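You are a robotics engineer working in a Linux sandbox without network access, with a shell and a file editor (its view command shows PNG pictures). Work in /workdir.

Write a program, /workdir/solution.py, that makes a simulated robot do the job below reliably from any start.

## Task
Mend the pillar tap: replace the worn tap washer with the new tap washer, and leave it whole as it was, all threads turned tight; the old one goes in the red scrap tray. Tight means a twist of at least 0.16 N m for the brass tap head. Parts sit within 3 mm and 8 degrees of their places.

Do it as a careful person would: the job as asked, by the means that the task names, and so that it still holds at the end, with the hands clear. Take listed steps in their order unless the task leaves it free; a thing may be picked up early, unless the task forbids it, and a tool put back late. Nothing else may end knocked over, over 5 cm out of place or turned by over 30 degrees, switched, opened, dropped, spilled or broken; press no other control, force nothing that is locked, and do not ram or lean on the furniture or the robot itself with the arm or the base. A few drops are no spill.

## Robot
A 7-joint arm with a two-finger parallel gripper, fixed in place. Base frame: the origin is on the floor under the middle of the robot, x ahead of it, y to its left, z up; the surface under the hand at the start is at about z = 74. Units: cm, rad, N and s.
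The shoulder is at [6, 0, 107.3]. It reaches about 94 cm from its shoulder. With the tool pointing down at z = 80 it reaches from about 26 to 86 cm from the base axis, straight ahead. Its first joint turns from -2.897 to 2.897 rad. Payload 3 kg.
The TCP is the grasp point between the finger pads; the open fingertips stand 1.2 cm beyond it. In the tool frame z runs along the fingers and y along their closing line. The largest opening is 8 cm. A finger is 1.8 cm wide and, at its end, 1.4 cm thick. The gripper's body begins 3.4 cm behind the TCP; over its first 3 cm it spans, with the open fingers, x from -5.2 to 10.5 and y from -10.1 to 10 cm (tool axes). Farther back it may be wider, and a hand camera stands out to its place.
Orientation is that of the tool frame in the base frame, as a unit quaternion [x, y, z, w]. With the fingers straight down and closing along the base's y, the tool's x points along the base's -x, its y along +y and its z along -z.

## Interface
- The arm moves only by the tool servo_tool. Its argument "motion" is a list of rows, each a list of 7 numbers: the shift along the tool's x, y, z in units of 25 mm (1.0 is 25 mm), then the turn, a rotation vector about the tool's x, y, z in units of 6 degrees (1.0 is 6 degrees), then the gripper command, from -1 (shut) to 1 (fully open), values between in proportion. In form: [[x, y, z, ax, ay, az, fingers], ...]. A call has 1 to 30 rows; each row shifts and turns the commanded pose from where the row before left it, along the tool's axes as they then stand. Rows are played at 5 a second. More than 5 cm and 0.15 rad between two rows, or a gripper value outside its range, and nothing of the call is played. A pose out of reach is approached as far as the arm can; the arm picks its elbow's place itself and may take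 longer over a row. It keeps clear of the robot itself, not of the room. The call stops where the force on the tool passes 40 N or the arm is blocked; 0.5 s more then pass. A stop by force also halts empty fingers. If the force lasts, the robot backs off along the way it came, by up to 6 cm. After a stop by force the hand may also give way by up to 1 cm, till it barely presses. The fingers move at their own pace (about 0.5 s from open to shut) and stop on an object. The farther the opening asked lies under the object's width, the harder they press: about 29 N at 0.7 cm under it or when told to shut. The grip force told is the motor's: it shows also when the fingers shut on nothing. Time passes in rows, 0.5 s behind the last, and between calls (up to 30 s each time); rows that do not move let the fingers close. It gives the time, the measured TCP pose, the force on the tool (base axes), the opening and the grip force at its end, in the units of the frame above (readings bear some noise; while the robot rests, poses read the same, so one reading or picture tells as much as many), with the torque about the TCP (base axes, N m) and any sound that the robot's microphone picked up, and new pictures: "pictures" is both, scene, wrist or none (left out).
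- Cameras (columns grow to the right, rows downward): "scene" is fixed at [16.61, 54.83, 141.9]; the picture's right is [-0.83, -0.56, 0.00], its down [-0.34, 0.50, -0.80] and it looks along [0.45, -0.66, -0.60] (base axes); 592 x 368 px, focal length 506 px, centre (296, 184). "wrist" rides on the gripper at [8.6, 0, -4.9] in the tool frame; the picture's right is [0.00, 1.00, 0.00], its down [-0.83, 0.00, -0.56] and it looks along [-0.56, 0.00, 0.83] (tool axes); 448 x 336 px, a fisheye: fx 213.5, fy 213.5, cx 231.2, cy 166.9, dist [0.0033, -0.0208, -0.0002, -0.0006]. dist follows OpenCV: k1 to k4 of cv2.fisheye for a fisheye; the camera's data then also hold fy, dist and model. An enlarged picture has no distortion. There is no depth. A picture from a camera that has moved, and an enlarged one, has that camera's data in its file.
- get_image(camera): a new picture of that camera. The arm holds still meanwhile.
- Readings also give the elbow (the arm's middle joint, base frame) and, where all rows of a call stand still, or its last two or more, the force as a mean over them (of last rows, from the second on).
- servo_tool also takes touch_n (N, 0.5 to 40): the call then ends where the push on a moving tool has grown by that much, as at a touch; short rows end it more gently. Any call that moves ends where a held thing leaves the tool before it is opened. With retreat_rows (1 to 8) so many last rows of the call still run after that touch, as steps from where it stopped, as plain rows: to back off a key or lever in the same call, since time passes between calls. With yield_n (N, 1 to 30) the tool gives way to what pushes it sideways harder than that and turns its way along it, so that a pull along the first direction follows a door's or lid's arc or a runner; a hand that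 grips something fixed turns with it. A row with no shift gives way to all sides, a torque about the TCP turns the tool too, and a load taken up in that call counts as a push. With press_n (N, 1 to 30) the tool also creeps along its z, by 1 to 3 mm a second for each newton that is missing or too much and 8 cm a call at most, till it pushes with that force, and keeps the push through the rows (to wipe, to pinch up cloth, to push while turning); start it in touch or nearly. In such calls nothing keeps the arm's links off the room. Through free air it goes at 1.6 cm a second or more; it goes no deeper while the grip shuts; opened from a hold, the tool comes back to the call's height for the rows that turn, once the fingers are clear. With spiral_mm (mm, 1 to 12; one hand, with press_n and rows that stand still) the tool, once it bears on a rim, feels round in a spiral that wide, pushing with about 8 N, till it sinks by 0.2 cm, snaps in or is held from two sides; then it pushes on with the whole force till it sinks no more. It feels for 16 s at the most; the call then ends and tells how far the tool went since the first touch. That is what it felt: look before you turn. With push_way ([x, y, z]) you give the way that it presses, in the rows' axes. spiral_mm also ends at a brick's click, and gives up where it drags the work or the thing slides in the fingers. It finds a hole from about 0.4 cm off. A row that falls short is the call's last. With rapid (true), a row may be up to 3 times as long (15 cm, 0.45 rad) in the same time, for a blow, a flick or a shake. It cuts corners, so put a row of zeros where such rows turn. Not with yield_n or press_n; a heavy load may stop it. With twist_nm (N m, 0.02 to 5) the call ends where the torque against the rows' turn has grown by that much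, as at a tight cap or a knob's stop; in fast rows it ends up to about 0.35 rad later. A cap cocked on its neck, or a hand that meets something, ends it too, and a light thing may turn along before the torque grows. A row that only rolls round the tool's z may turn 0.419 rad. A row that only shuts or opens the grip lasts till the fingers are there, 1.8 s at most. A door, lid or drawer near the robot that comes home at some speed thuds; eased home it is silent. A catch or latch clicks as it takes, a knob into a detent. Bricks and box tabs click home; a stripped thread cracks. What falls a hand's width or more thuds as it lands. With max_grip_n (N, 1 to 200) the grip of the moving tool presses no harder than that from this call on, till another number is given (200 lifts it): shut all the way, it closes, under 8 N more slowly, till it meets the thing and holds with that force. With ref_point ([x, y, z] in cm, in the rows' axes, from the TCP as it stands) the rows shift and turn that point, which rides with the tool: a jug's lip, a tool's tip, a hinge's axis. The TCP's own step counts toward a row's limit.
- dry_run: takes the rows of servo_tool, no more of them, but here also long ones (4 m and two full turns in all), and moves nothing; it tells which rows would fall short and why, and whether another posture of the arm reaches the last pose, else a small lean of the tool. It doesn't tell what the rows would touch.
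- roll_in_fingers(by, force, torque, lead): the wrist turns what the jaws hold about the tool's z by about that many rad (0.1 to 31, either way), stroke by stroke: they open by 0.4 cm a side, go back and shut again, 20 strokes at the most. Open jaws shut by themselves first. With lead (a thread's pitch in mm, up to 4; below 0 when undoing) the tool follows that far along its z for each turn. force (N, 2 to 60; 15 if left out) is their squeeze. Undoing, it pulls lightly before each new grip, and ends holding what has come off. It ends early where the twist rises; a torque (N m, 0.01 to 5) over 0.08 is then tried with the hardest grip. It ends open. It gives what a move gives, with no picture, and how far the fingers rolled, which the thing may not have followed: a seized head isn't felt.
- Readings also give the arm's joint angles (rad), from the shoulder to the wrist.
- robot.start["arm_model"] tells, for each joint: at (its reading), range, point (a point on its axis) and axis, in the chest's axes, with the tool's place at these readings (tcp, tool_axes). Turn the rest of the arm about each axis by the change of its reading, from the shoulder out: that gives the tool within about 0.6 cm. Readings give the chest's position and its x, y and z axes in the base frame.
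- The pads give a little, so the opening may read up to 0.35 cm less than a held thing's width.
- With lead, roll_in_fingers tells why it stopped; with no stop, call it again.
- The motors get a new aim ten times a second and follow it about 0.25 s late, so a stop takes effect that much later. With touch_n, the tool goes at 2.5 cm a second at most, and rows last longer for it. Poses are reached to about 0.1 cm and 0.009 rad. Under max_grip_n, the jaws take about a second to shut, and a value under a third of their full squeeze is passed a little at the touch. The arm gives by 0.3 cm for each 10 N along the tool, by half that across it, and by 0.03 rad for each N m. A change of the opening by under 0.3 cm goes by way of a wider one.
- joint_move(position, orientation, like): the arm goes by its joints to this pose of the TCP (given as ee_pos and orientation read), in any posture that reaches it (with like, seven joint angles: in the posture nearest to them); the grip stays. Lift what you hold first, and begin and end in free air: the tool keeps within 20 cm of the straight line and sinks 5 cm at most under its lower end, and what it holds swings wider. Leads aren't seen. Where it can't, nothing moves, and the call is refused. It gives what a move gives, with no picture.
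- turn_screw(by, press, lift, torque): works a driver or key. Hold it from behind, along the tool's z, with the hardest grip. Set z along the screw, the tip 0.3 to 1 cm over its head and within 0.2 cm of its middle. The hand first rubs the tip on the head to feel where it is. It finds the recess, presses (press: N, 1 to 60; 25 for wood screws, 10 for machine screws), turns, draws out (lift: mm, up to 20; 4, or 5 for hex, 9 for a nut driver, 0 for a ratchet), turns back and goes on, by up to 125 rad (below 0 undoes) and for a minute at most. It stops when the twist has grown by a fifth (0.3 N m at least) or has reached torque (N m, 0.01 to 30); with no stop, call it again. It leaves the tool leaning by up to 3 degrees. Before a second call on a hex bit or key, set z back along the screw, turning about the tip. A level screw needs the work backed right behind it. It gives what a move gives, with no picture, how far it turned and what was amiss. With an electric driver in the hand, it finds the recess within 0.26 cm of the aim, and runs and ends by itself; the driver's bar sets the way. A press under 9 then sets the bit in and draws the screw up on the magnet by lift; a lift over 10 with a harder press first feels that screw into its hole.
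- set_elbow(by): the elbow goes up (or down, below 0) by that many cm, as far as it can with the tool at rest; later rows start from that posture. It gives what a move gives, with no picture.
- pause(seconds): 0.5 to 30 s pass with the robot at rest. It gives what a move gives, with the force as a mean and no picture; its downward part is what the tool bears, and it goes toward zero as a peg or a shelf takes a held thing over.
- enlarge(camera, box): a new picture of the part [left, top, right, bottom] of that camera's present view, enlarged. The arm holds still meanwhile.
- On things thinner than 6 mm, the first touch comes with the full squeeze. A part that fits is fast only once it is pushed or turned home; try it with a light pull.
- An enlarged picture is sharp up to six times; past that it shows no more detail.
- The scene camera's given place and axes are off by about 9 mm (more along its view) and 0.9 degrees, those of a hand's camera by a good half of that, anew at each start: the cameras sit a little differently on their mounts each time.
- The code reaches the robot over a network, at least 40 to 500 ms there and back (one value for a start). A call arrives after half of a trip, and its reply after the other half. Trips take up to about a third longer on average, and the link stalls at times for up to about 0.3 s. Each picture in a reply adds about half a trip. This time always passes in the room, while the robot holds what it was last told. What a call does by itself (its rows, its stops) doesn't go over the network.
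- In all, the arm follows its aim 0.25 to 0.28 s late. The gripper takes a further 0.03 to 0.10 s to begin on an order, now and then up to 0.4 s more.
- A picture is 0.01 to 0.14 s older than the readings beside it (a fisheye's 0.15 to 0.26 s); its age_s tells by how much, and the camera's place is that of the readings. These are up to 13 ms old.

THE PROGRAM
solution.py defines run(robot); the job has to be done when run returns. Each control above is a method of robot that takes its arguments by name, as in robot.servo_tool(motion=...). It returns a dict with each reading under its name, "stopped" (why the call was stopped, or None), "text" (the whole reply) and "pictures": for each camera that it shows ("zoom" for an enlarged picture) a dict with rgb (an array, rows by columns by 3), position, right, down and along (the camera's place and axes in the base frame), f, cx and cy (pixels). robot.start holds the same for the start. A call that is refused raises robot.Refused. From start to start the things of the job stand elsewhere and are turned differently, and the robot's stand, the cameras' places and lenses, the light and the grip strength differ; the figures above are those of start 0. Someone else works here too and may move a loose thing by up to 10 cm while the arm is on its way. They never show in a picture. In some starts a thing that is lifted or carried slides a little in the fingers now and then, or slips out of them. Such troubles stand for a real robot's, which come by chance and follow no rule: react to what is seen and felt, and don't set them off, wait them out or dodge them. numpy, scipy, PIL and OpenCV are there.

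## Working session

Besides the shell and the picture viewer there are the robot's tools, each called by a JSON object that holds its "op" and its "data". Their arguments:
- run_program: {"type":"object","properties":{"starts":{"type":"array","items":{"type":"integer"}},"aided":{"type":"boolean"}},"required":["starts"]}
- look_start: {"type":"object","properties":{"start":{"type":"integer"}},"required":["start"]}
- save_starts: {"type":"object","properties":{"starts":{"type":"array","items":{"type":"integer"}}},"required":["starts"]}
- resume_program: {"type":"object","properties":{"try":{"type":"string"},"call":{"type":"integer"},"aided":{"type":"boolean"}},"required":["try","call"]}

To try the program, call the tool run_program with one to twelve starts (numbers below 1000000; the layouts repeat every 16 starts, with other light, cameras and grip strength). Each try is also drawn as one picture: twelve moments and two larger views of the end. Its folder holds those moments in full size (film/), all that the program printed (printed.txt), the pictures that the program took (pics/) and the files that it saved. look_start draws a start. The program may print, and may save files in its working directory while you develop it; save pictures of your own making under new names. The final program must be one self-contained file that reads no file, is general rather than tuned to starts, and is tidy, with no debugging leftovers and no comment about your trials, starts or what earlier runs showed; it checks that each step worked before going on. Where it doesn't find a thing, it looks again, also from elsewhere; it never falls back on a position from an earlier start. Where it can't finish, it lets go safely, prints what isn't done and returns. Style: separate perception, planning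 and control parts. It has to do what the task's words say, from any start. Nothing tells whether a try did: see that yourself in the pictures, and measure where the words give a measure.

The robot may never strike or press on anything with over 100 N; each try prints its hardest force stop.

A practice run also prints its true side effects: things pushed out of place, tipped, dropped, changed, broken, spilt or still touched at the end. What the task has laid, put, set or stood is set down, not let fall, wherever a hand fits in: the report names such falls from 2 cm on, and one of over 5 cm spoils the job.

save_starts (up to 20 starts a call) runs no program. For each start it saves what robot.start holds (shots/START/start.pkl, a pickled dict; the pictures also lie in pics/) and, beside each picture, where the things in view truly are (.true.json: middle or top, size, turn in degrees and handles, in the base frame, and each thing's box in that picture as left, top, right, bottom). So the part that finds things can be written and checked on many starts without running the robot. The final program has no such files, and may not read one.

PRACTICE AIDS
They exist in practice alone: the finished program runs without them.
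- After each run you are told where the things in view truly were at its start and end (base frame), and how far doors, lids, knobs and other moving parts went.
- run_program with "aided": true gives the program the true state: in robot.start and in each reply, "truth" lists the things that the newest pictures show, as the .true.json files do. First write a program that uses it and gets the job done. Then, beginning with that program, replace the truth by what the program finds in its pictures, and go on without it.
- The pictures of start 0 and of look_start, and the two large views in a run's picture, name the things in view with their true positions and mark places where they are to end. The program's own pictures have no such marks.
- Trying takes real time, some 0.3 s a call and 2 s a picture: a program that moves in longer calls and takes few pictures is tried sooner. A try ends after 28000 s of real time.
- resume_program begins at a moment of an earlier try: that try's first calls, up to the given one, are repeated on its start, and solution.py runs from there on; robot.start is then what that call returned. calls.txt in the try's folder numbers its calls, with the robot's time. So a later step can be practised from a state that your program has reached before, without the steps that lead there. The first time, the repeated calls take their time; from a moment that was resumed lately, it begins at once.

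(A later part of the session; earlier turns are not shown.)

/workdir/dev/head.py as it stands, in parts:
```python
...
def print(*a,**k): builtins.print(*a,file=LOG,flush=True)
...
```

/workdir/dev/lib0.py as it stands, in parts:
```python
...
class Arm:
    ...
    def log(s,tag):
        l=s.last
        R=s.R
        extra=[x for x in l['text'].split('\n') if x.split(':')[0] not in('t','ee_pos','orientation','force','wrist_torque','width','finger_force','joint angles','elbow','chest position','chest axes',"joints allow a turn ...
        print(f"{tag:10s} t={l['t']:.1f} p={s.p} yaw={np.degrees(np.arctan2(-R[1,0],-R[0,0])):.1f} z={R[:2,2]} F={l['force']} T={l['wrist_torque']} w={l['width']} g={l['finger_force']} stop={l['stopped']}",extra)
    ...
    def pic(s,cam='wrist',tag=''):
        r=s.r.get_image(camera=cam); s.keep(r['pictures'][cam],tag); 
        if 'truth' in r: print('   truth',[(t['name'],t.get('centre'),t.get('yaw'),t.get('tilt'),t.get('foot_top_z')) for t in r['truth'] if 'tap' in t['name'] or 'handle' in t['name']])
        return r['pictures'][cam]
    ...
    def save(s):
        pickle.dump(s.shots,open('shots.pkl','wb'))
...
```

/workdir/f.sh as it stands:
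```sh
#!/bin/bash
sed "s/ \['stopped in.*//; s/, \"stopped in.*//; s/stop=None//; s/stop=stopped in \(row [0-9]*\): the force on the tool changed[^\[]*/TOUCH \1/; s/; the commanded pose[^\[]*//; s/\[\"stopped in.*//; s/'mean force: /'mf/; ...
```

View /workdir/tmp/w16.png

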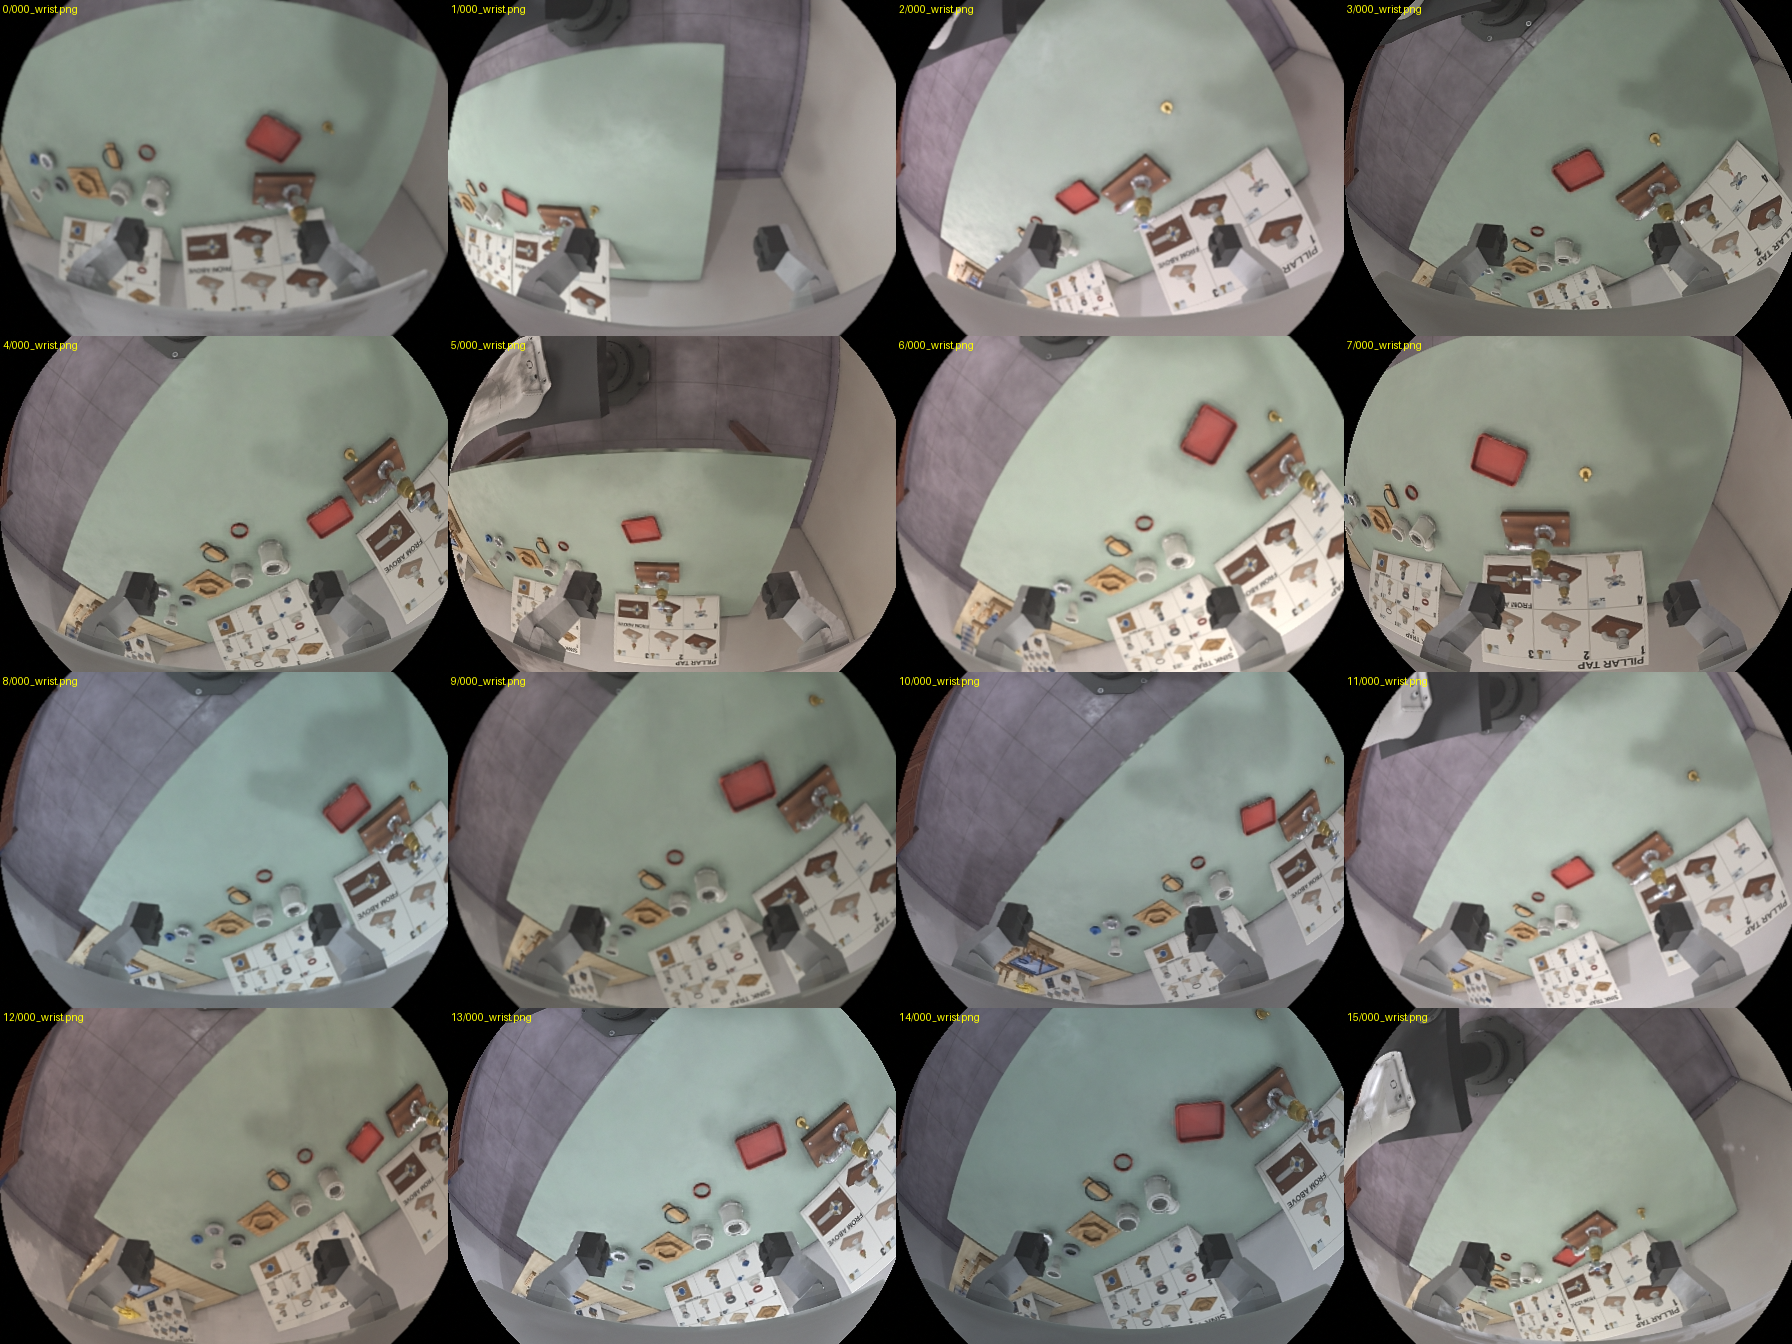

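View /workdir/tmp/s16.png

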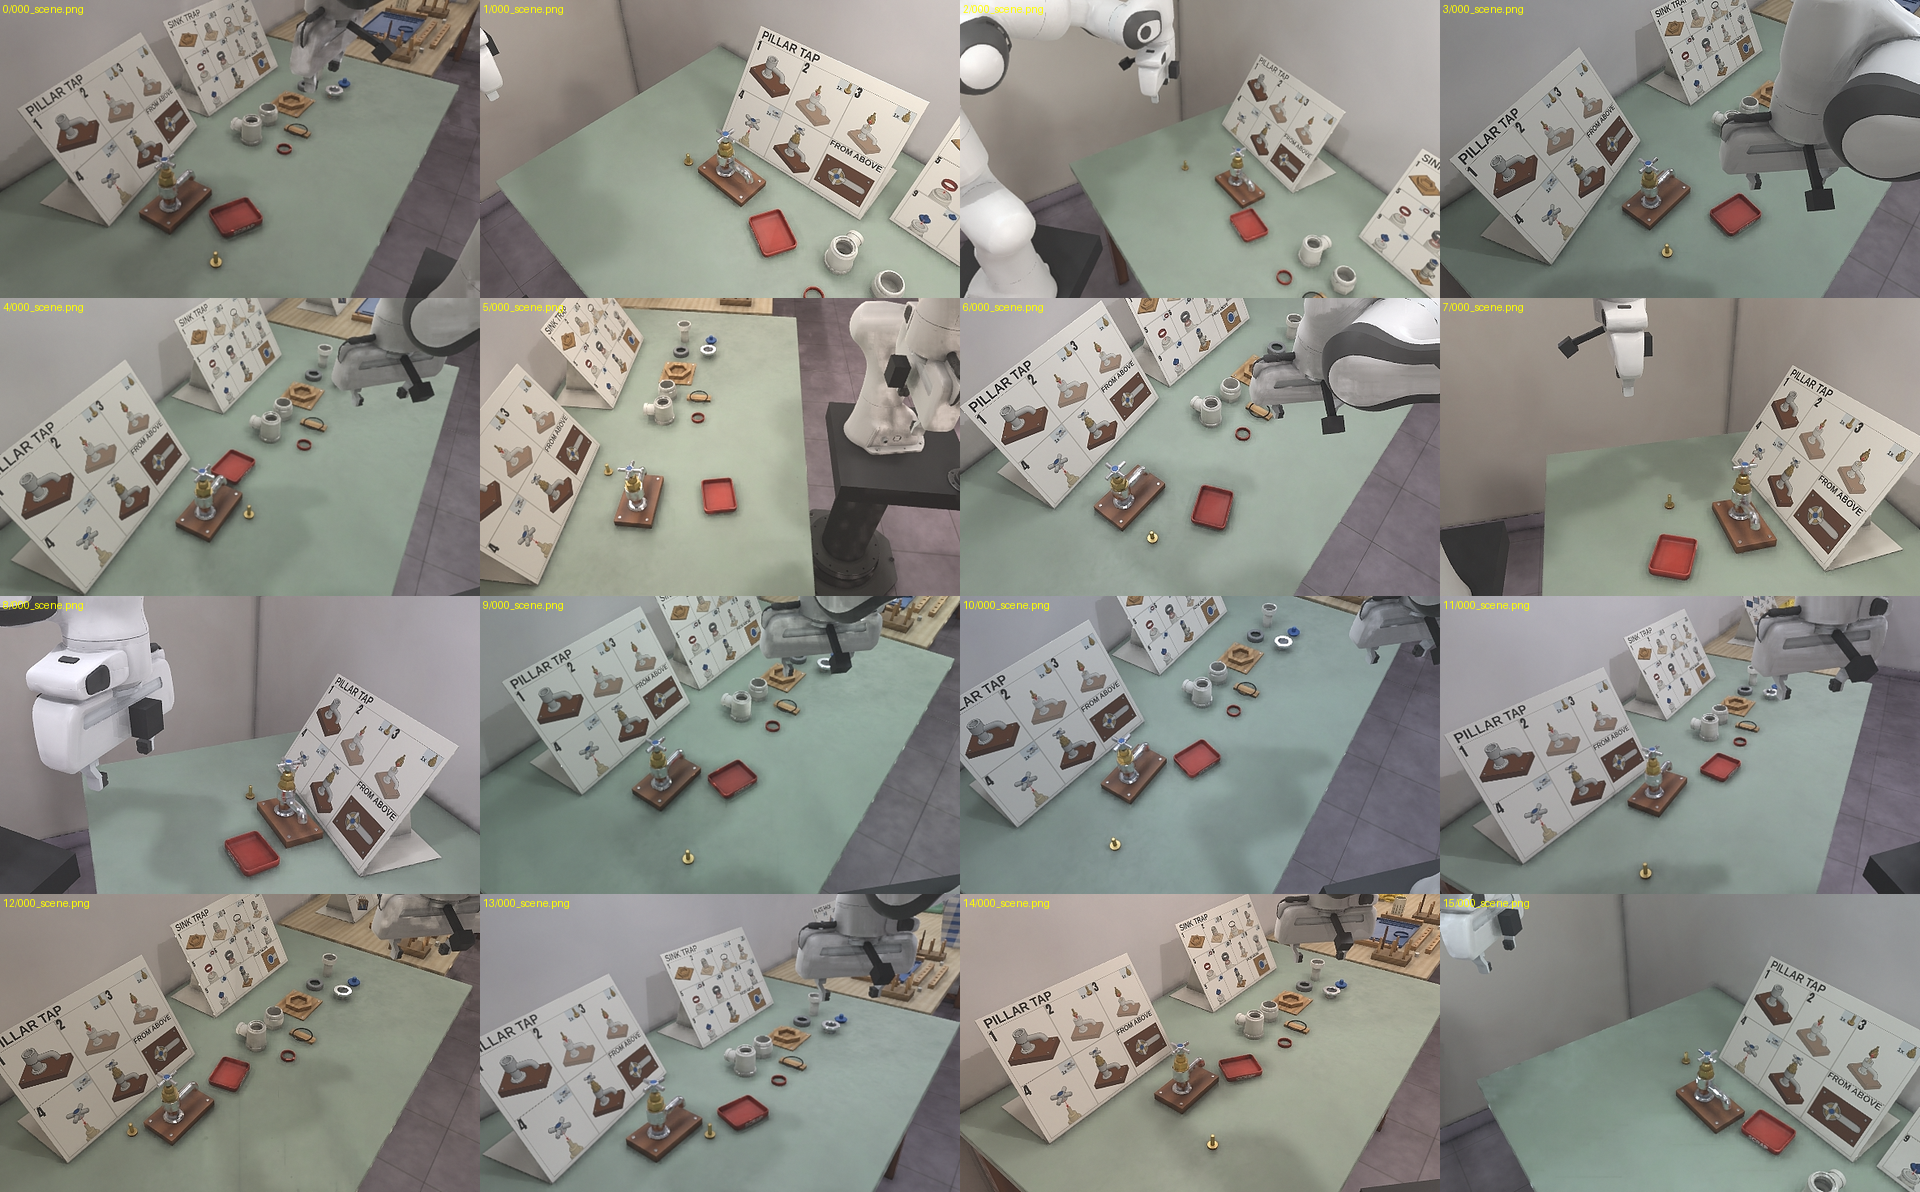

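```bash
cd /workdir && cat > dev/mshots.py <<'E'
import sys,pickle,numpy as np
from PIL import Image,ImageDraw
def grid(items,out,cols,w=None):
    ims=[]
    for rgb,lab in items:
        i=Image.fromarray(np.asarray(rgb,np.uint8)).convert('RGB')
        if w: i=i.resize((w,int(i.height*w/i.width)),Image.LANCZOS)
        ImageDraw.Draw(i).text((3,3),lab,fill=(255,255,0)); ims.append(i)
    W=max(i.width for i in ims);H=max(i.height for i in ims)
    M=Image.new('RGB',(W*cols,H*((len(ims)+cols-1)//cols)))
    for k,i in enumerate(ims): M.paste(i,((k%cols)*W,(k//cols)*H))
    M.save(out)
if __name__=='__main__':
    s=pickle.load(open(sys.argv[1]+'/shots.pkl','rb'))
    idx=[int(x) for x in sys.argv[5:]] or range(len(s))
    grid([(s[i]['pic']['rgb'],f"{i} {s[i]['tag']}") for i in idx],sys.argv[2],int(sys.argv[3]),int(sys.argv[4]) or None)
E
python dev/mshots.py runs/012_start7 tmp/a.png 4 0 2 3 4 8 10 12 13 15 18 21 27 30 32 34 36 45
```

```text
(no output)
```

View /workdir/tmp/a.png

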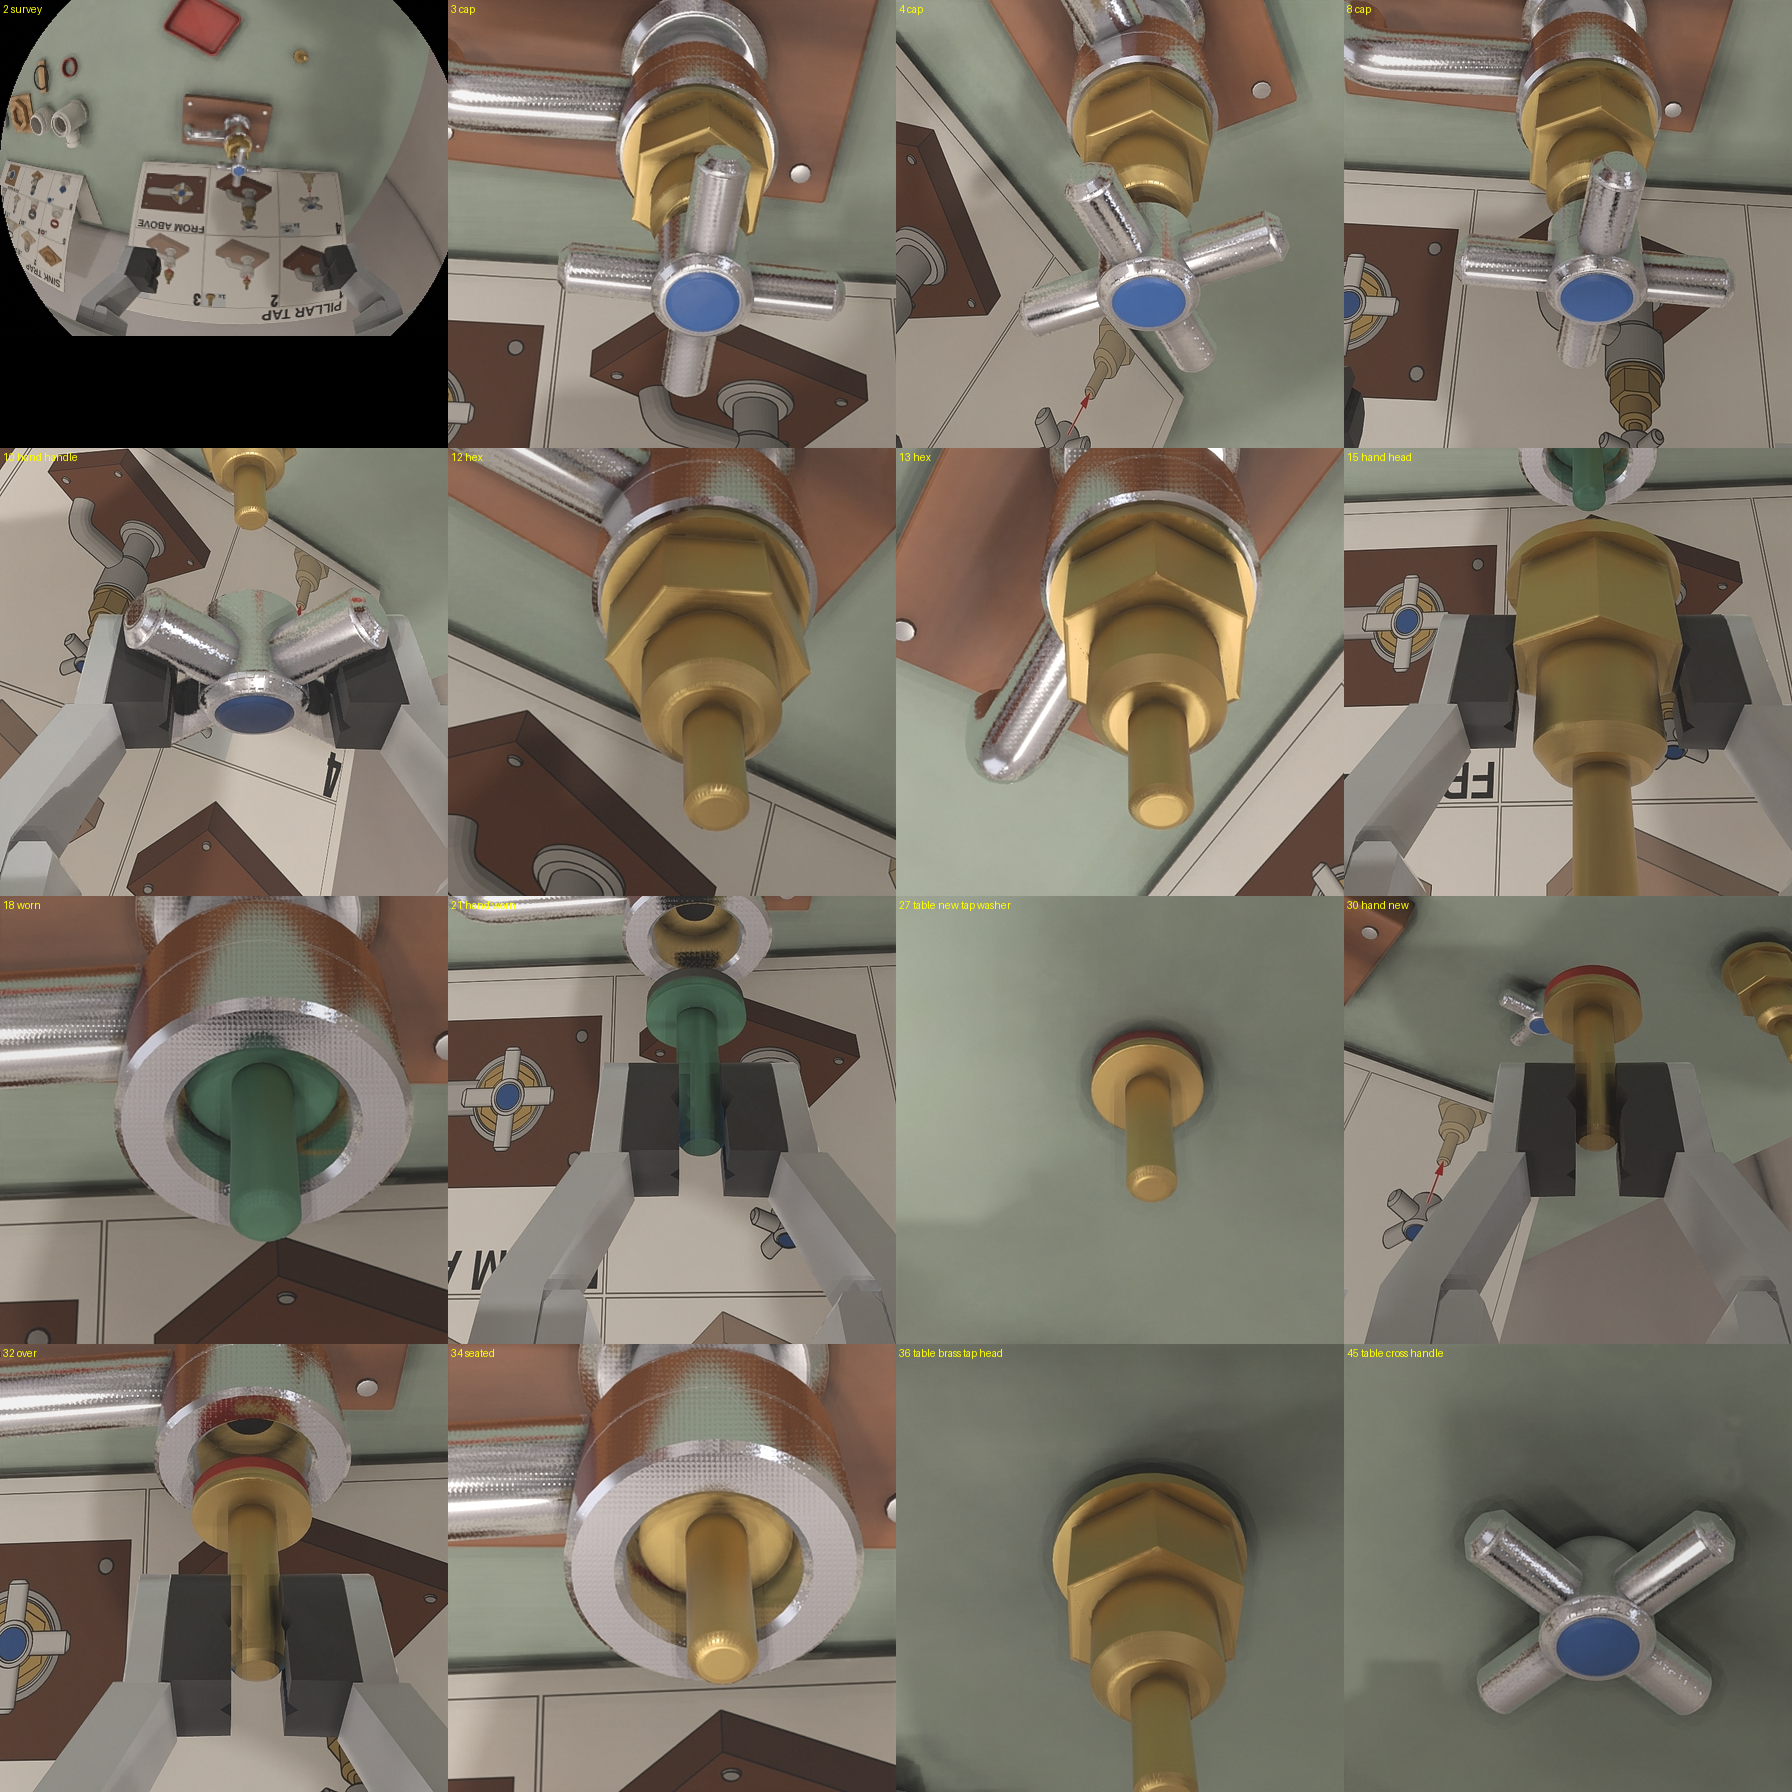

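```bash
cd /workdir && python - <<'E'
import sys,pickle; sys.path.insert(0,'dev')
from mshots import grid
it=[]
for r in (1,2,3,4,9,12,14):
    s=pickle.load(open(f'runs/012_start{r}/shots.pkl','rb'))
    it+=[(x['pic']['rgb'],f"{r} {x['tag']}") for x in s[-3:] ][::2]
grid(it,'tmp/a.png',4,480)
E
for r in 1 3 4 9 12 14; do echo == $r; grep -B7 -A3 FAIL runs/012_start$r/log.txt | bash f.sh 230; done
```

```text
== 1
pull p=[66.79 13.99 85.92] yaw=137.1 z=[ 0.006 -0.002] F=[0.4, -0.2, -1.8] T=[0.0, 0.01, 0.03] w=2.97 g=36.3 ['mf[-0.11, 0.44, -1.7]']
move p=[66.83 14.02 89.48] yaw=137.1 z=[ 0.006 -0.002] F=[-0.9, 1.1, -2.6] T=[0.03, -0.01, 0.0] w=2.97 g=36.9 ['mf[0.32, 0.13, -1.97]']
move p=[66.78 14.03 89.44] yaw=0.3 z=[ 0.002 -0.002] F=[0.0, -0.4, -1.8] T=[0.01, -0.01, -0.03] w=2.97 g=37.3 []
 TRUTH carry brass tap head [66.8, 14.0, 89.4] 150.0 0 inhand [-0.02 -0.03 0.04]
 TRUTH carry cross handle [53.8, 14.0, 75.0] -90.0 0 inhand [13.009 0.077 14.414]
 TRUTH carry worn tap washer [66.8, 14.0, 82.9] -90.0 0 inhand [-0.007 -0.017 6.54 ]
move p=[50.7 27.43 89.42] yaw=0.3 z=[ 0.006 -0.004] F=[0.0, 0.2, -0.2] T=[-0.02, -0.01, -0.03] w=0.01 g=27.0 ['heard: thud']
FAIL not held
pause p=[50.72 27.42 89.4 ] yaw=0.3 z=[ 0.002 -0.002] F=[-0.2, 0.1, 0.7] T=[-0.02, 0.02, 0.0] w=0.01 g=27.6 ['mf[-0.13, 0.03, -0.18]']
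 TRUTH brass tap head [52.5, 25.9, 77.1] 150.0 0 inhand [-1.746 -1.506 12.307]
move p=[50.68 27.42 89.5 ] yaw=0.3 z=[0.004 0. ] F=[-0.9, -0.1, 1.1] T=[0.02, -0.08, -0.02] w=0.01 g=27.7 stop=stopped in row 1: the held thing left the tool
== 3
move p=[39.5 66.11 92.04] yaw=90.3 z=[0.001 0.001] F=[-0.1, 0.1, 0.1] T=[0.01, 0.04, -0.03] w=4.97 g=0.1 []
move p=[39.67 66.21 80.71] yaw=90.2 z=[0.001 0.001] F=[-0.6, -0.1, 0.1] T=[-0.03, 0.04, 0.0] w=4.97 g=0.0 []
move p=[39.51 66.04 77.18] yaw=90.2 z=[0.001 0.001] F=[0.6, -0.3, -0.2] T=[0.0, -0.01, 0.0] w=4.97 g=0.0 []
fix p=[39.5 66.11 77.05] yaw=90.2 z=[0.001 0.001] F=[-0.6, -0.4, -0.1] T=[0.02, 0.01, 0.01] w=4.97 g=0.0 []
move p=[39.43 66.15 75.38] yaw=90.2 z=[0.001 0.001] F=[0.1, -0.3, -0.7] T=[0.01, 0.0, 0.0] w=4.97 g=0.0 []
grip p=[39.44 66.14 75.4 ] yaw=90.2 z=[0.001 0.001] F=[-0.2, 0.2, 0.7] T=[-0.01, -0.03, 0.0] w=3.0 g=43.9 ['mf[0.03, -0.02, 0.03]']
move p=[39.54 66.35 88.49] yaw=90.2 z=[0.004 0.007] F=[0.0, 1.1, 1.2] T=[-0.03, 0.0, -0.01] w=0.0 g=34.4 stop=stopped in row 8: the held thing left the tool
FAIL stopped in row 8: the held thing left the tool
pause p=[39.49 66.3 88.26] yaw=90.2 z=[0.004 0.004] F=[-0.1, 0.5, -0.1] T=[-0.01, -0.01, -0.01] w=0.0 g=33.9 ['mf[0.05, -0.01, -0.04]']
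 TRUTH cross handle [43.7, 69.0, 75.0] -101.0 0 inhand [-2.632 -4.161 13.289]
move p=[39.76 66.26 95.64] yaw=90.2 z=[0.001 0.004] F=[0.5, -0.3, -0.8] T=[0.01, -0.02, -0.02] w=0.0 g=34.0 []
== 4
move p=[33.35 49.58 78.51] yaw=45.2 z=[-0.001 -0.003] F=[-0.3, 0.2, -1.1] T=[-0.04, -0.01, 0.0] w=4.99 g=0.0 []
fix p=[33.33 49.56 78.63] yaw=45.2 z=[-0.001 -0.003] F=[0.1, -0.7, -0.9] T=[0.0, -0.01, -0.02] w=4.99 g=0.1 []
move p=[33.33 49.57 77.14] yaw=45.2 z=[-0.001 -0.003] F=[0.3, -0.3, -0.1] T=[-0.01, -0.01, -0.04] w=4.99 g=0.0 []
grip p=[33.33 49.54 77.15] yaw=45.2 z=[-0.001 -0.003] F=[0.2, 0.6, -0.3] T=[0.05, 0.01, -0.01] w=2.96 g=42.1 ['mf[-0.18, -0.3, -0.05]']
move p=[33.31 49.54 89.49] yaw=45.2 z=[-0.001 -0.003] F=[0.1, 0.2, -2.1] T=[-0.02, 0.01, -0.03] w=2.96 g=42.3 []
 TRUTH carry brass tap head [33.3, 49.6, 89.4] -165.0 0 inhand [-0.036 0.049 0.09 ]
move p=[44.74 52.78 89.41] yaw=45.2 z=[-0.002 -0.005] F=[-0.4, -0.5, -0.2] T=[0.02, 0.04, 0.0] w=0.0 g=32.1 stop=stopped in row 7: the held thing left the tool['heard: thud', 'stopped in row 7: the held thing left the tool; the co
FAIL stopped in row 7: the held thing left the tool
pause p=[44.59 52.82 89.45] yaw=45.3 z=[-0.005 -0.004] F=[-0.2, -0.7, 0.6] T=[0.04, -0.03, 0.02] w=0.0 g=32.1 ['mf[0.0, -0.09, -0.03]']
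 TRUTH brass tap head [30.2, 45.9, 75.4] 44.0 103 inhand [14.953 5.35 14.147]
move p=[44.54 52.81 95.95] yaw=45.2 z=[-0.003 -0.003] F=[0.0, -0.1, -1.2] T=[0.01, 0.03, 0.01] w=0.0 g=32.4 []
== 9
move p=[31.69 37.22 82. ] yaw=44.7 z=[ 0.001 -0.002] F=[-0.4, 0.3, -0.9] T=[0.0, -0.01, -0.03] w=4.97 g=0.1 []
move p=[31.52 37.36 78.5 ] yaw=44.7 z=[ 0.003 -0.001] F=[0.6, 0.3, 0.0] T=[0.03, 0.03, -0.03] w=4.97 g=0.0 []
fix p=[31.62 37.36 78.61] yaw=44.7 z=[ 0.003 -0.001] F=[-0.8, 0.2, 0.5] T=[-0.01, 0.01, -0.02] w=4.97 g=0.1 []
fix p=[31.71 37.34 78.62] yaw=44.7 z=[ 0.003 -0.001] F=[-0.3, -0.2, -0.5] T=[-0.01, -0.01, 0.01] w=4.97 g=0.0 []
move p=[31.77 37.24 77.09] yaw=44.7 z=[ 0.001 -0.002] F=[0.9, -0.4, -0.4] T=[0.01, -0.01, 0.0] w=4.97 g=0.0 []
grip p=[31.78 37.23 77.11] yaw=44.7 z=[ 0.003 -0.001] F=[1.2, -0.2, 0.1] T=[-0.03, -0.03, 0.02] w=2.98 g=41.0 ['mf[0.25, -0.28, 0.23]']
move p=[31.69 37.37 89.2 ] yaw=44.7 z=[0.003 0.003] F=[-0.2, -0.2, -0.6] T=[0.04, 0.0, 0.01] w=0.0 g=27.9 stop=stopped in row 7: the held thing left the tool
FAIL stopped in row 7: the held thing left the tool
pause p=[31.7 37.37 89.2 ] yaw=44.7 z=[0.003 0.003] F=[0.9, -0.3, 0.2] T=[0.01, 0.01, -0.01] w=0.0 g=27.3 ['mf[0.09, 0.15, 0.05]']
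 TRUTH brass tap head [36.6, 30.2, 75.4] -125.0 103 inhand [ 1.617 -8.549 13.79 ]
move p=[31.43 37.25 95.87] yaw=44.7 z=[0.003 0.003] F=[0.4, 0.3, 0.4] T=[-0.02, 0.03, -0.01] w=0.0 g=27.8 []
== 12
move p=[51.45 57.17 91.93] yaw=-17.2 z=[0.002 0.002] F=[0.2, -0.4, -0.4] T=[-0.03, 0.04, 0.02] w=4.95 g=0.0 []
move p=[40.68 49.55 91.87] yaw=90.2 z=[0.003 0.003] F=[-0.2, 0.2, -0.7] T=[0.03, -0.01, 0.0] w=4.95 g=0.2 []
move p=[40.73 49.88 80.33] yaw=90.3 z=[-0.001 -0.001] F=[0.8, -0.2, 0.8] T=[0.0, -0.02, 0.01] w=4.95 g=0.0 []
move p=[40.81 49.57 77.06] yaw=90.3 z=[-0.001 -0.001] F=[0.4, 0.6, 0.9] T=[-0.01, 0.0, -0.03] w=4.95 g=0.1 []
move p=[40.81 49.51 75.51] yaw=90.3 z=[-0.001 -0.001] F=[-0.5, -0.6, 0.5] T=[-0.04, 0.0, 0.01] w=4.95 g=0.1 []
grip p=[40.83 49.51 75.53] yaw=90.3 z=[-0.001 -0.001] F=[0.7, 0.3, 0.0] T=[0.0, 0.0, 0.03] w=3.0 g=34.2 ['mf[0.35, 0.16, -0.05]']
move p=[41.04 49.62 87.46] yaw=90.3 z=[0.001 0.001] F=[-0.3, -0.3, 0.6] T=[0.02, -0.03, 0.0] w=0.02 g=26.1 stop=stopped in row 8: the held thing left the tool
FAIL stopped in row 8: the held thing left the tool
pause p=[41. 49.53 87.28] yaw=90.3 z=[-0.001 -0.001] F=[0.8, 0.5, 0.6] T=[0.0, -0.02, 0.01] w=0.02 g=26.3 ['mf[-0.1, 0.13, 0.12]']
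 TRUTH cross handle [40.4, 49.4, 75.0] -59.0 0 inhand [ 0.109 0.583 12.281]
move p=[41.1 49.77 95.91] yaw=90.3 z=[-0.001 -0.001] F=[-0.4, 0.6, -0.4] T=[-0.01, 0.03, 0.02] w=0.02 g=26.4 []
== 14
move p=[47.74 53.53 91.95] yaw=-17.5 z=[ 0.006 -0.001] F=[-0.4, -0.1, -0.2] T=[-0.04, -0.03, -0.03] w=4.98 g=0.1 []
move p=[35.73 62.24 92.07] yaw=90.0 z=[ 0.001 -0.004] F=[-0.3, 1.0, 1.4] T=[0.01, -0.03, -0.05] w=4.98 g=0.1 []
move p=[35.62 62.27 80.69] yaw=89.8 z=[ 0.001 -0.001] F=[-0.5, -0.6, -0.9] T=[-0.03, 0.04, 0.03] w=4.98 g=0.0 []
move p=[35.82 62.17 77.11] yaw=90.0 z=[ 0.001 -0.001] F=[0.0, -1.0, 0.4] T=[-0.01, 0.02, -0.04] w=4.98 g=0.0 []
move p=[35.69 62.14 75.65] yaw=89.8 z=[ 0.001 -0.001] F=[-0.4, 0.3, -0.2] T=[0.0, 0.01, 0.0] w=4.98 g=0.1 []
grip p=[35.72 62.1 75.65] yaw=89.8 z=[ 0.001 -0.001] F=[0.0, -0.8, -0.5] T=[-0.01, 0.0, 0.0] w=2.99 g=34.0 ['mf[0.24, -0.16, 0.13]']
move p=[35.68 62.26 87.24] yaw=90.0 z=[0.004 0.001] F=[-0.2, 0.7, 0.7] T=[-0.05, -0.03, -0.02] w=0.0 g=20.1 stop=stopped in row 8: the held thing left the tool
FAIL stopped in row 8: the held thing left the tool
pause p=[35.68 62.17 87.02] yaw=89.9 z=[ 0.001 -0.001] F=[-0.6, -0.2, -0.3] T=[-0.02, -0.02, 0.01] w=0.0 g=20.4 ['mf[-0.06, 0.03, 0.03]']
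 TRUTH cross handle [33.4, 59.6, 75.0] -45.0 0 inhand [ 2.556 2.293 12.02 ]
move p=[35.73 62.14 95.82] yaw=90.0 z=[ 0.001 -0.001] F=[0.4, -0.4, -0.4] T=[-0.01, 0.01, 0.0] w=0.0 g=20.4 []
```

View /workdir/tmp/a.png

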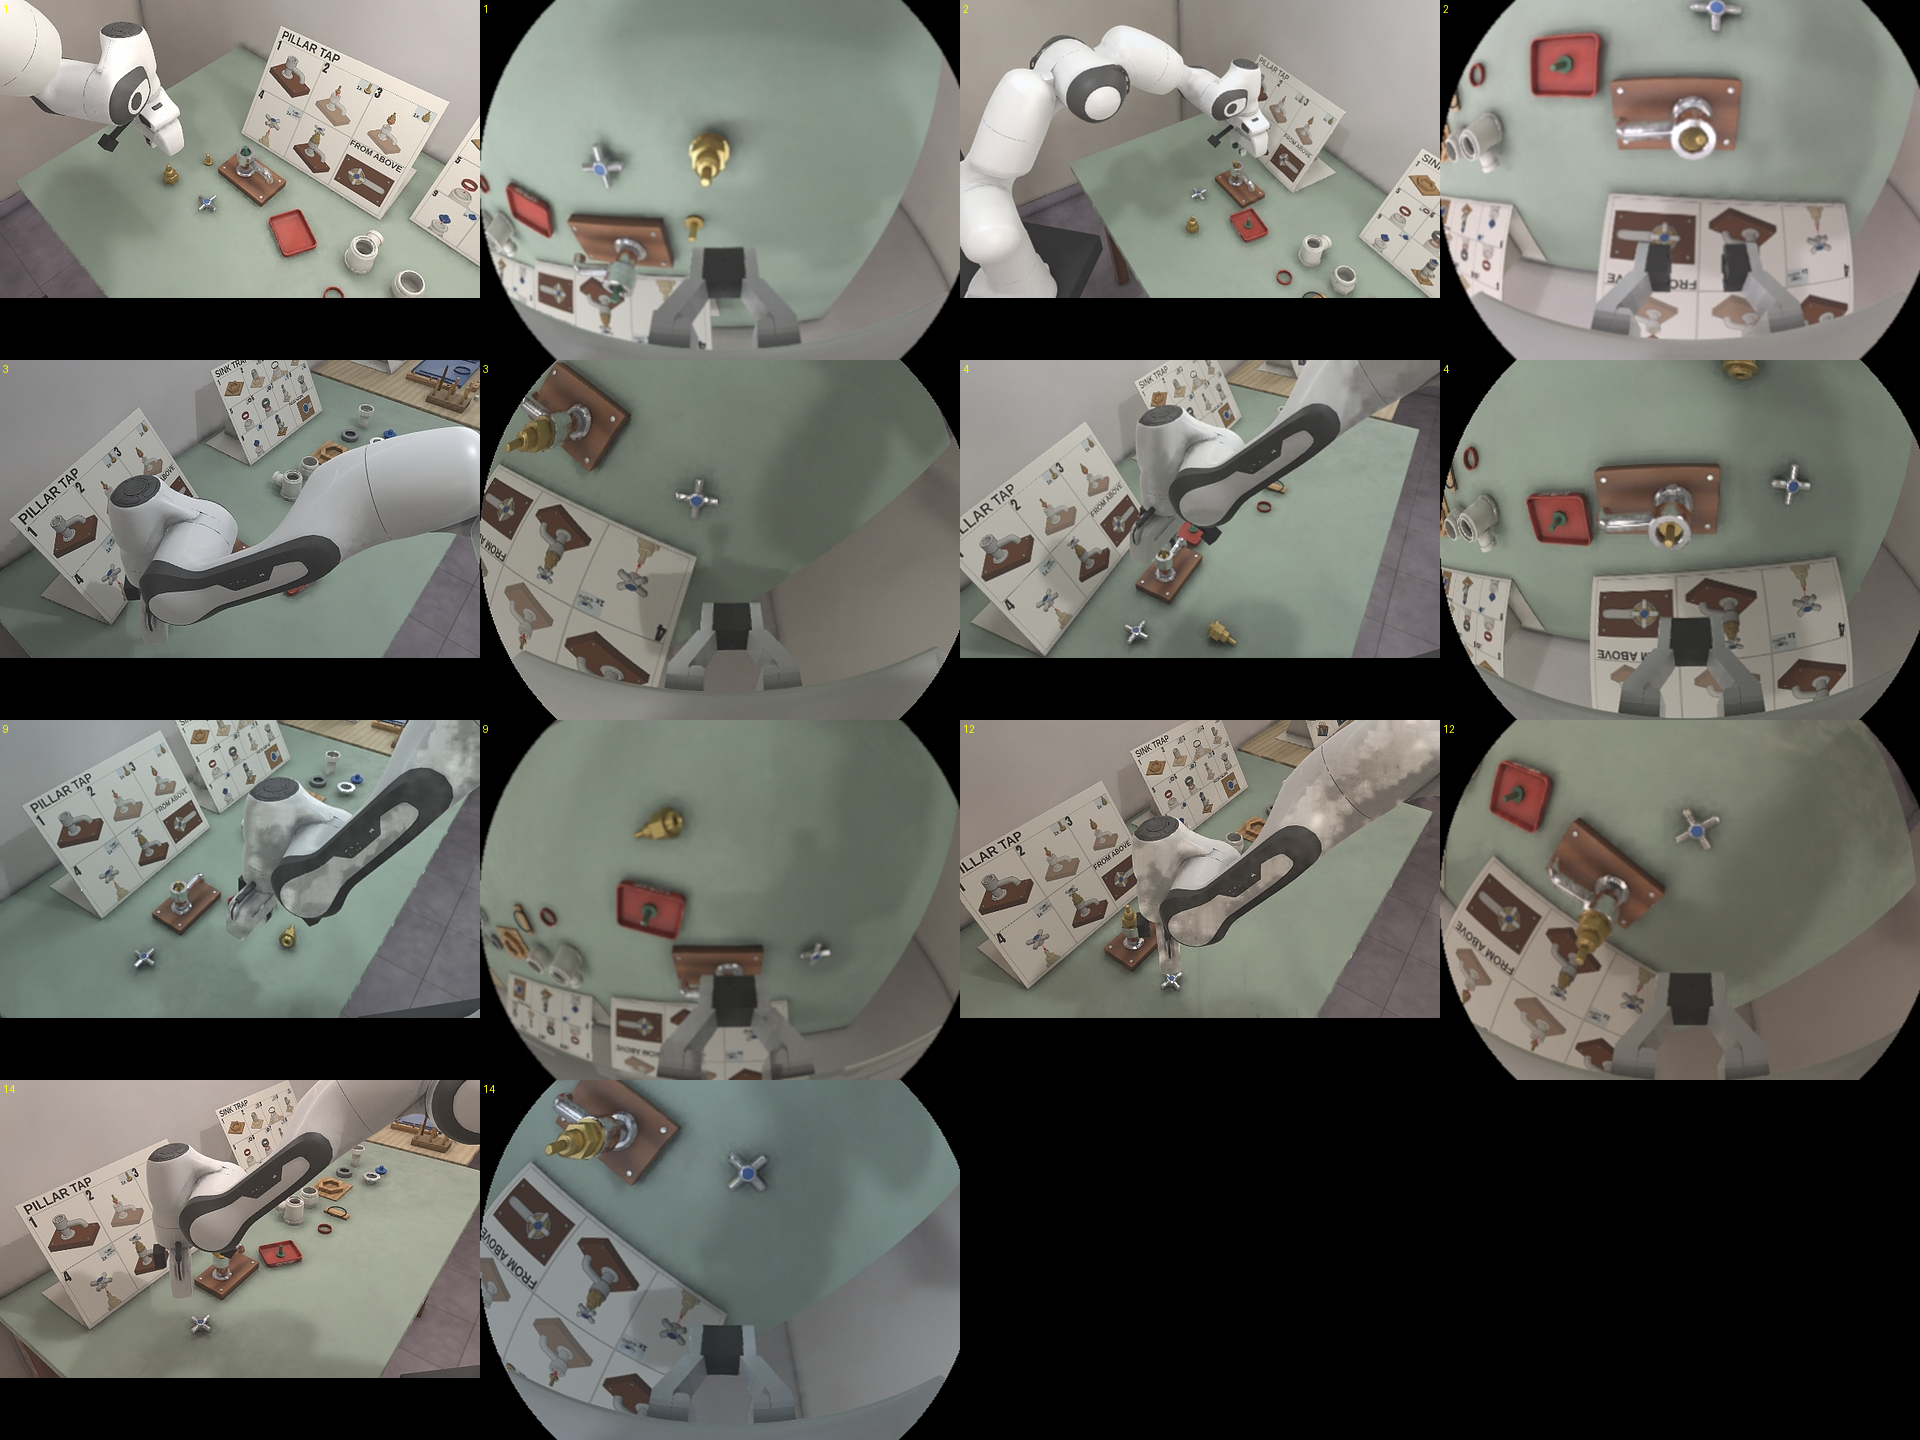

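```bash
cd /workdir
cat > dev/off.py <<'E'
import numpy as np, pickle, cv2, sys, json, glob
sys.path.insert(0,'/workdir/dev')
from mshots import grid
from scipy.optimize import least_squares, minimize
from scipy.spatial.transform import Rotation as Rot
np.set_printoptions(precision=3,suppress=True,linewidth=200)
RUNS={5:'011_start5',6:'011_start6',**{k:f'012_start{k}' for k in (1,2,3,4,7,8,9,10,11,12,13,14)}}
def load(k): return pickle.load(open(f'/workdir/runs/{RUNS[k]}/shots.pkl','rb'))
class V:
    def __init__(s,pic,m=np.zeros(6)):
        s.rgb=np.asarray(pic['rgb']); A=np.array([pic['right'],pic['down'],pic['along']],float)
        s.position=np.array(pic['position'])+m[:3]@A; s.axes=Rot.from_rotvec(m[3:]).as_matrix()@A
        s.f=pic['f']; s.c=np.array([pic['cx'],pic['cy']]); s.dist=pic.get('dist')
    def project(s,P):
        q=(np.asarray(P)-s.position)@s.axes.T
        if s.dist is None: return s.c+s.f*q[...,:2]/np.maximum(q[...,2:],1e-3)
        r=np.maximum(np.hypot(q[...,0],q[...,1]),1e-9); t=np.arctan2(r,q[...,2]); k=s.dist
        td=t*(1+k[0]*t**2+k[1]*t**4+k[2]*t**6+k[3]*t**8)
        return s.c+s.f*q[...,:2]*(td/r)[...,None]
    def rays(s,uv):
        x=(np.asarray(uv,float)-s.c)/s.f
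        d=np.concatenate([x,np.ones(x.shape[:-1]+(1,))],-1)@s.axes
        return d/np.linalg.norm(d,axis=-1,keepdims=True)
    def on(s,uv,z):
        d=s.rays(uv); return s.position+d*((z-s.position[2])/d[...,2:])
def cap_contour(v,P):
    f=cv2.GaussianBlur(v.rgb.astype(np.float32),(0,0),1)+4
    b=np.log(f[...,2]/f[...,0]); c=v.project(P)
    n,lab,st,ce=cv2.connectedComponentsWithStats((b>0.5).astype(np.uint8))
    i=max(range(1,n),key=lambda i:st[i,4]/(1+np.sum((ce[i]-c)**2)/80**2))
    inner=np.median(b[lab==i]); ring=cv2.dilate((lab==i).astype(np.uint8),np.ones((17,17)))&~cv2.dilate((lab==i).astype(np.uint8),np.ones((9,9)))&1
    thr=(inner+np.median(b[ring>0]))/2
    n,lab,st,_=cv2.connectedComponentsWithStats((b>thr).astype(np.uint8)); j=lab[int(ce[i][1]),int(ce[i][0])]
    cs,_=cv2.findContours((lab==j).astype(np.uint8),cv2.RETR_EXTERNAL,cv2.CHAIN_APPROX_NONE)
    return max(cs,key=len)[:,0].astype(float),inner,thr
def calib(s,verbose=False):
    caps=[x for x in s if x['tag']=='cap']; K=caps[0]['K']; P=np.array([*K['cross handle']['centre'][:2],89.1])
    cs=[cap_contour(V(x['pic']),P) for x in caps]
    def res(m):
        r=[(np.linalg.norm((V(x['pic'],m[:6]).on(c[0][::4],89.1)-P)[:,:2]-m[7:9],axis=1)-m[6])/.03 for x,c in zip(caps,cs)]
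        return np.concatenate(r+[m[:3]/.5,m[3:6]/.008,m[7:9]/.03])
    o=least_squares(res,np.r_[np.zeros(6),.68,0,0],loss='soft_l1')
    if verbose: print(o.x[:3],np.degrees(o.x[3:6]),o.x[6:],'rms',(np.sqrt(np.mean(o.fun**2))*.03).round(3),np.round([c[1] for c in cs],2),np.round([c[2] for c in cs],2))
    return o.x[:6]
if __name__=='__main__':
    M={}
    for k in RUNS: print(k,end=' '); M[k]=calib(load(k),True)
    pickle.dump(M,open('/workdir/tmp/mounts.pkl','wb'))
E
python dev/off.py; python - <<'E'
import pickle,json
s=pickle.load(open('/workdir/runs/012_start7/shots.pkl','rb'))
for t in s[2]['truth']: print(t)
print({k:v for k,v in s[3]['pic'].items() if k!='rgb'}, s[3]['box'])
E
```

```text
5 [-0.124 -0.259  0.314] [0.46  0.297 0.177] [0.7   0.022 0.075] rms 0.012 [0.6  0.73 0.61 0.57] [0.25 0.31 0.25 0.23]
6 [-0.273 -1.325 -0.126] [ 1.054 -0.411 -0.314] [0.699 0.005 0.   ] rms 0.017 [0.68 0.79 0.55 0.66] [0.31 0.37 0.26 0.3 ]
1 [0.119 0.212 0.175] [ 0.148 -0.231 -0.259] [ 0.665  0.049 -0.025] rms 0.014 [0.65 0.86 0.57 0.74] [0.33 0.43 0.28 0.36]
2 [-0.339  0.12  -0.369] [0.555 0.672 0.289] [ 0.668  0.047 -0.079] rms 0.013 [0.64 0.81 0.54 0.74] [0.31 0.39 0.27 0.35]
3 [-0.26   0.059 -1.19 ] [ 0.001 -0.437 -0.298] [ 0.685 -0.032  0.033] rms 0.012 [0.65 0.78 0.53 0.73] [0.3  0.37 0.26 0.33]
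4 [-0.152 -0.394 -0.237] [ 0.406 -0.005 -0.027] [0.684 0.062 0.037] rms 0.011 [0.64 0.79 0.55 0.71] [0.3  0.37 0.26 0.33]
7 [-0.478 -0.753  0.486] [ 0.552  0.104 -0.028] [ 0.689 -0.043 -0.037] rms 0.011 [0.64 0.77 0.53 0.69] [0.28 0.34 0.24 0.3 ]
8 [-0.296 -0.198 -0.675] [-0.117  0.13   0.156] [ 0.677 -0.017 -0.09 ] rms 0.014 [0.79 0.93 0.64 0.88] [0.44 0.51 0.37 0.48]
9 [-0.265 -0.168  0.049] [ 0.283 -0.009 -0.01 ] [ 0.694 -0.014 -0.033] rms 0.009 [0.64 0.8  0.55 0.73] [0.3  0.38 0.26 0.34]
10 [ 1.092 -0.182 -0.111] [0.135 0.037 0.109] [ 0.685 -0.08   0.051] rms 0.013 [0.69 0.84 0.55 0.76] [0.36 0.44 0.3  0.39]
11 [0.135 0.166 0.78 ] [ 0.343 -0.253 -0.   ] [0.681 0.006 0.013] rms 0.011 [0.66 0.83 0.55 0.75] [0.32 0.4  0.28 0.37]
12 [-0.075 -0.014  0.421] [0.736 0.448 0.16 ] [ 0.675 -0.01  -0.005] rms 0.012 [0.58 0.7  0.52 0.62] [0.23 0.28 0.22 0.24]
13 [-0.239  0.24  -0.233] [0.046 0.467 0.124] [ 0.673  0.015 -0.061] rms 0.012 [0.74 0.9  0.62 0.74] [0.39 0.47 0.34 0.39]
14 [ 0.22  -0.077 -0.426] [1.352 0.172 0.231] [ 0.694  0.101 -0.031] rms 0.016 [0.75 0.92 0.59 0.85] [0.42 0.5  0.35 0.46]
{'name': 'new tap washer', 'centre': [53.0, 17.7, 75.7], 'size': [2.3, 2.3, 3.4], 'yaw': -16.0, 'tilt': 0, 'foot_top_z': [74.0, 77.4]}
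{'name': 'brass tap head', 'centre': [66.8, 9.0, 85.1], 'size': [3.8, 3.8, 6.2], 'yaw': -90.0, 'tilt': 0, 'foot_top_z': [82.0, 88.2]}
{'name': 'cross handle', 'centre': [66.8, 9.0, 88.2], 'size': [5.6, 5.6, 1.9], 'yaw': -90.0, 'tilt': 0, 'foot_top_z': [87.2, 89.1]}
{'name': 'scrap tray', 'top': [49.8, 1.2, 74.4], 'size': [9.4, 7.4], 'yaw': -117.0}
{'name': 'tap leaflet', 'centre': [85.3, 12.4, 87.3], 'size': [42.0, 19.3, 26.5], 'yaw': -86.0, 'tilt': 0, 'foot_top_z': [74.0, 100.5]}
{'name': 'red scrap tray', 'centre': [49.8, 1.2, 74.9], 'size': [10.0, 8.0, 1.8], 'yaw': -117.0, 'tilt': 0, 'foot_top_z': [74.0, 75.8]}
{'name': 'trap body', 'centre': [68.2, -24.5, 77.6], 'size': [8.8, 6.0, 7.2], 'yaw': 0.0, 'tilt': 0, 'foot_top_z': [74.0, 81.2]}
{'position': array([ 58.32,   7.93, 101.78]), 'right': array([-0.1273,  0.9918, -0.0025]), 'down': array([0.8202, 0.1067, 0.5621]), 'along': array([ 0.5578,  0.0695, -0.8271]), 'f': 772.7, 'cx': 228.6, 'cy': 275.9, 'age_s': 0.196} [172, 96, 288, 212]
```

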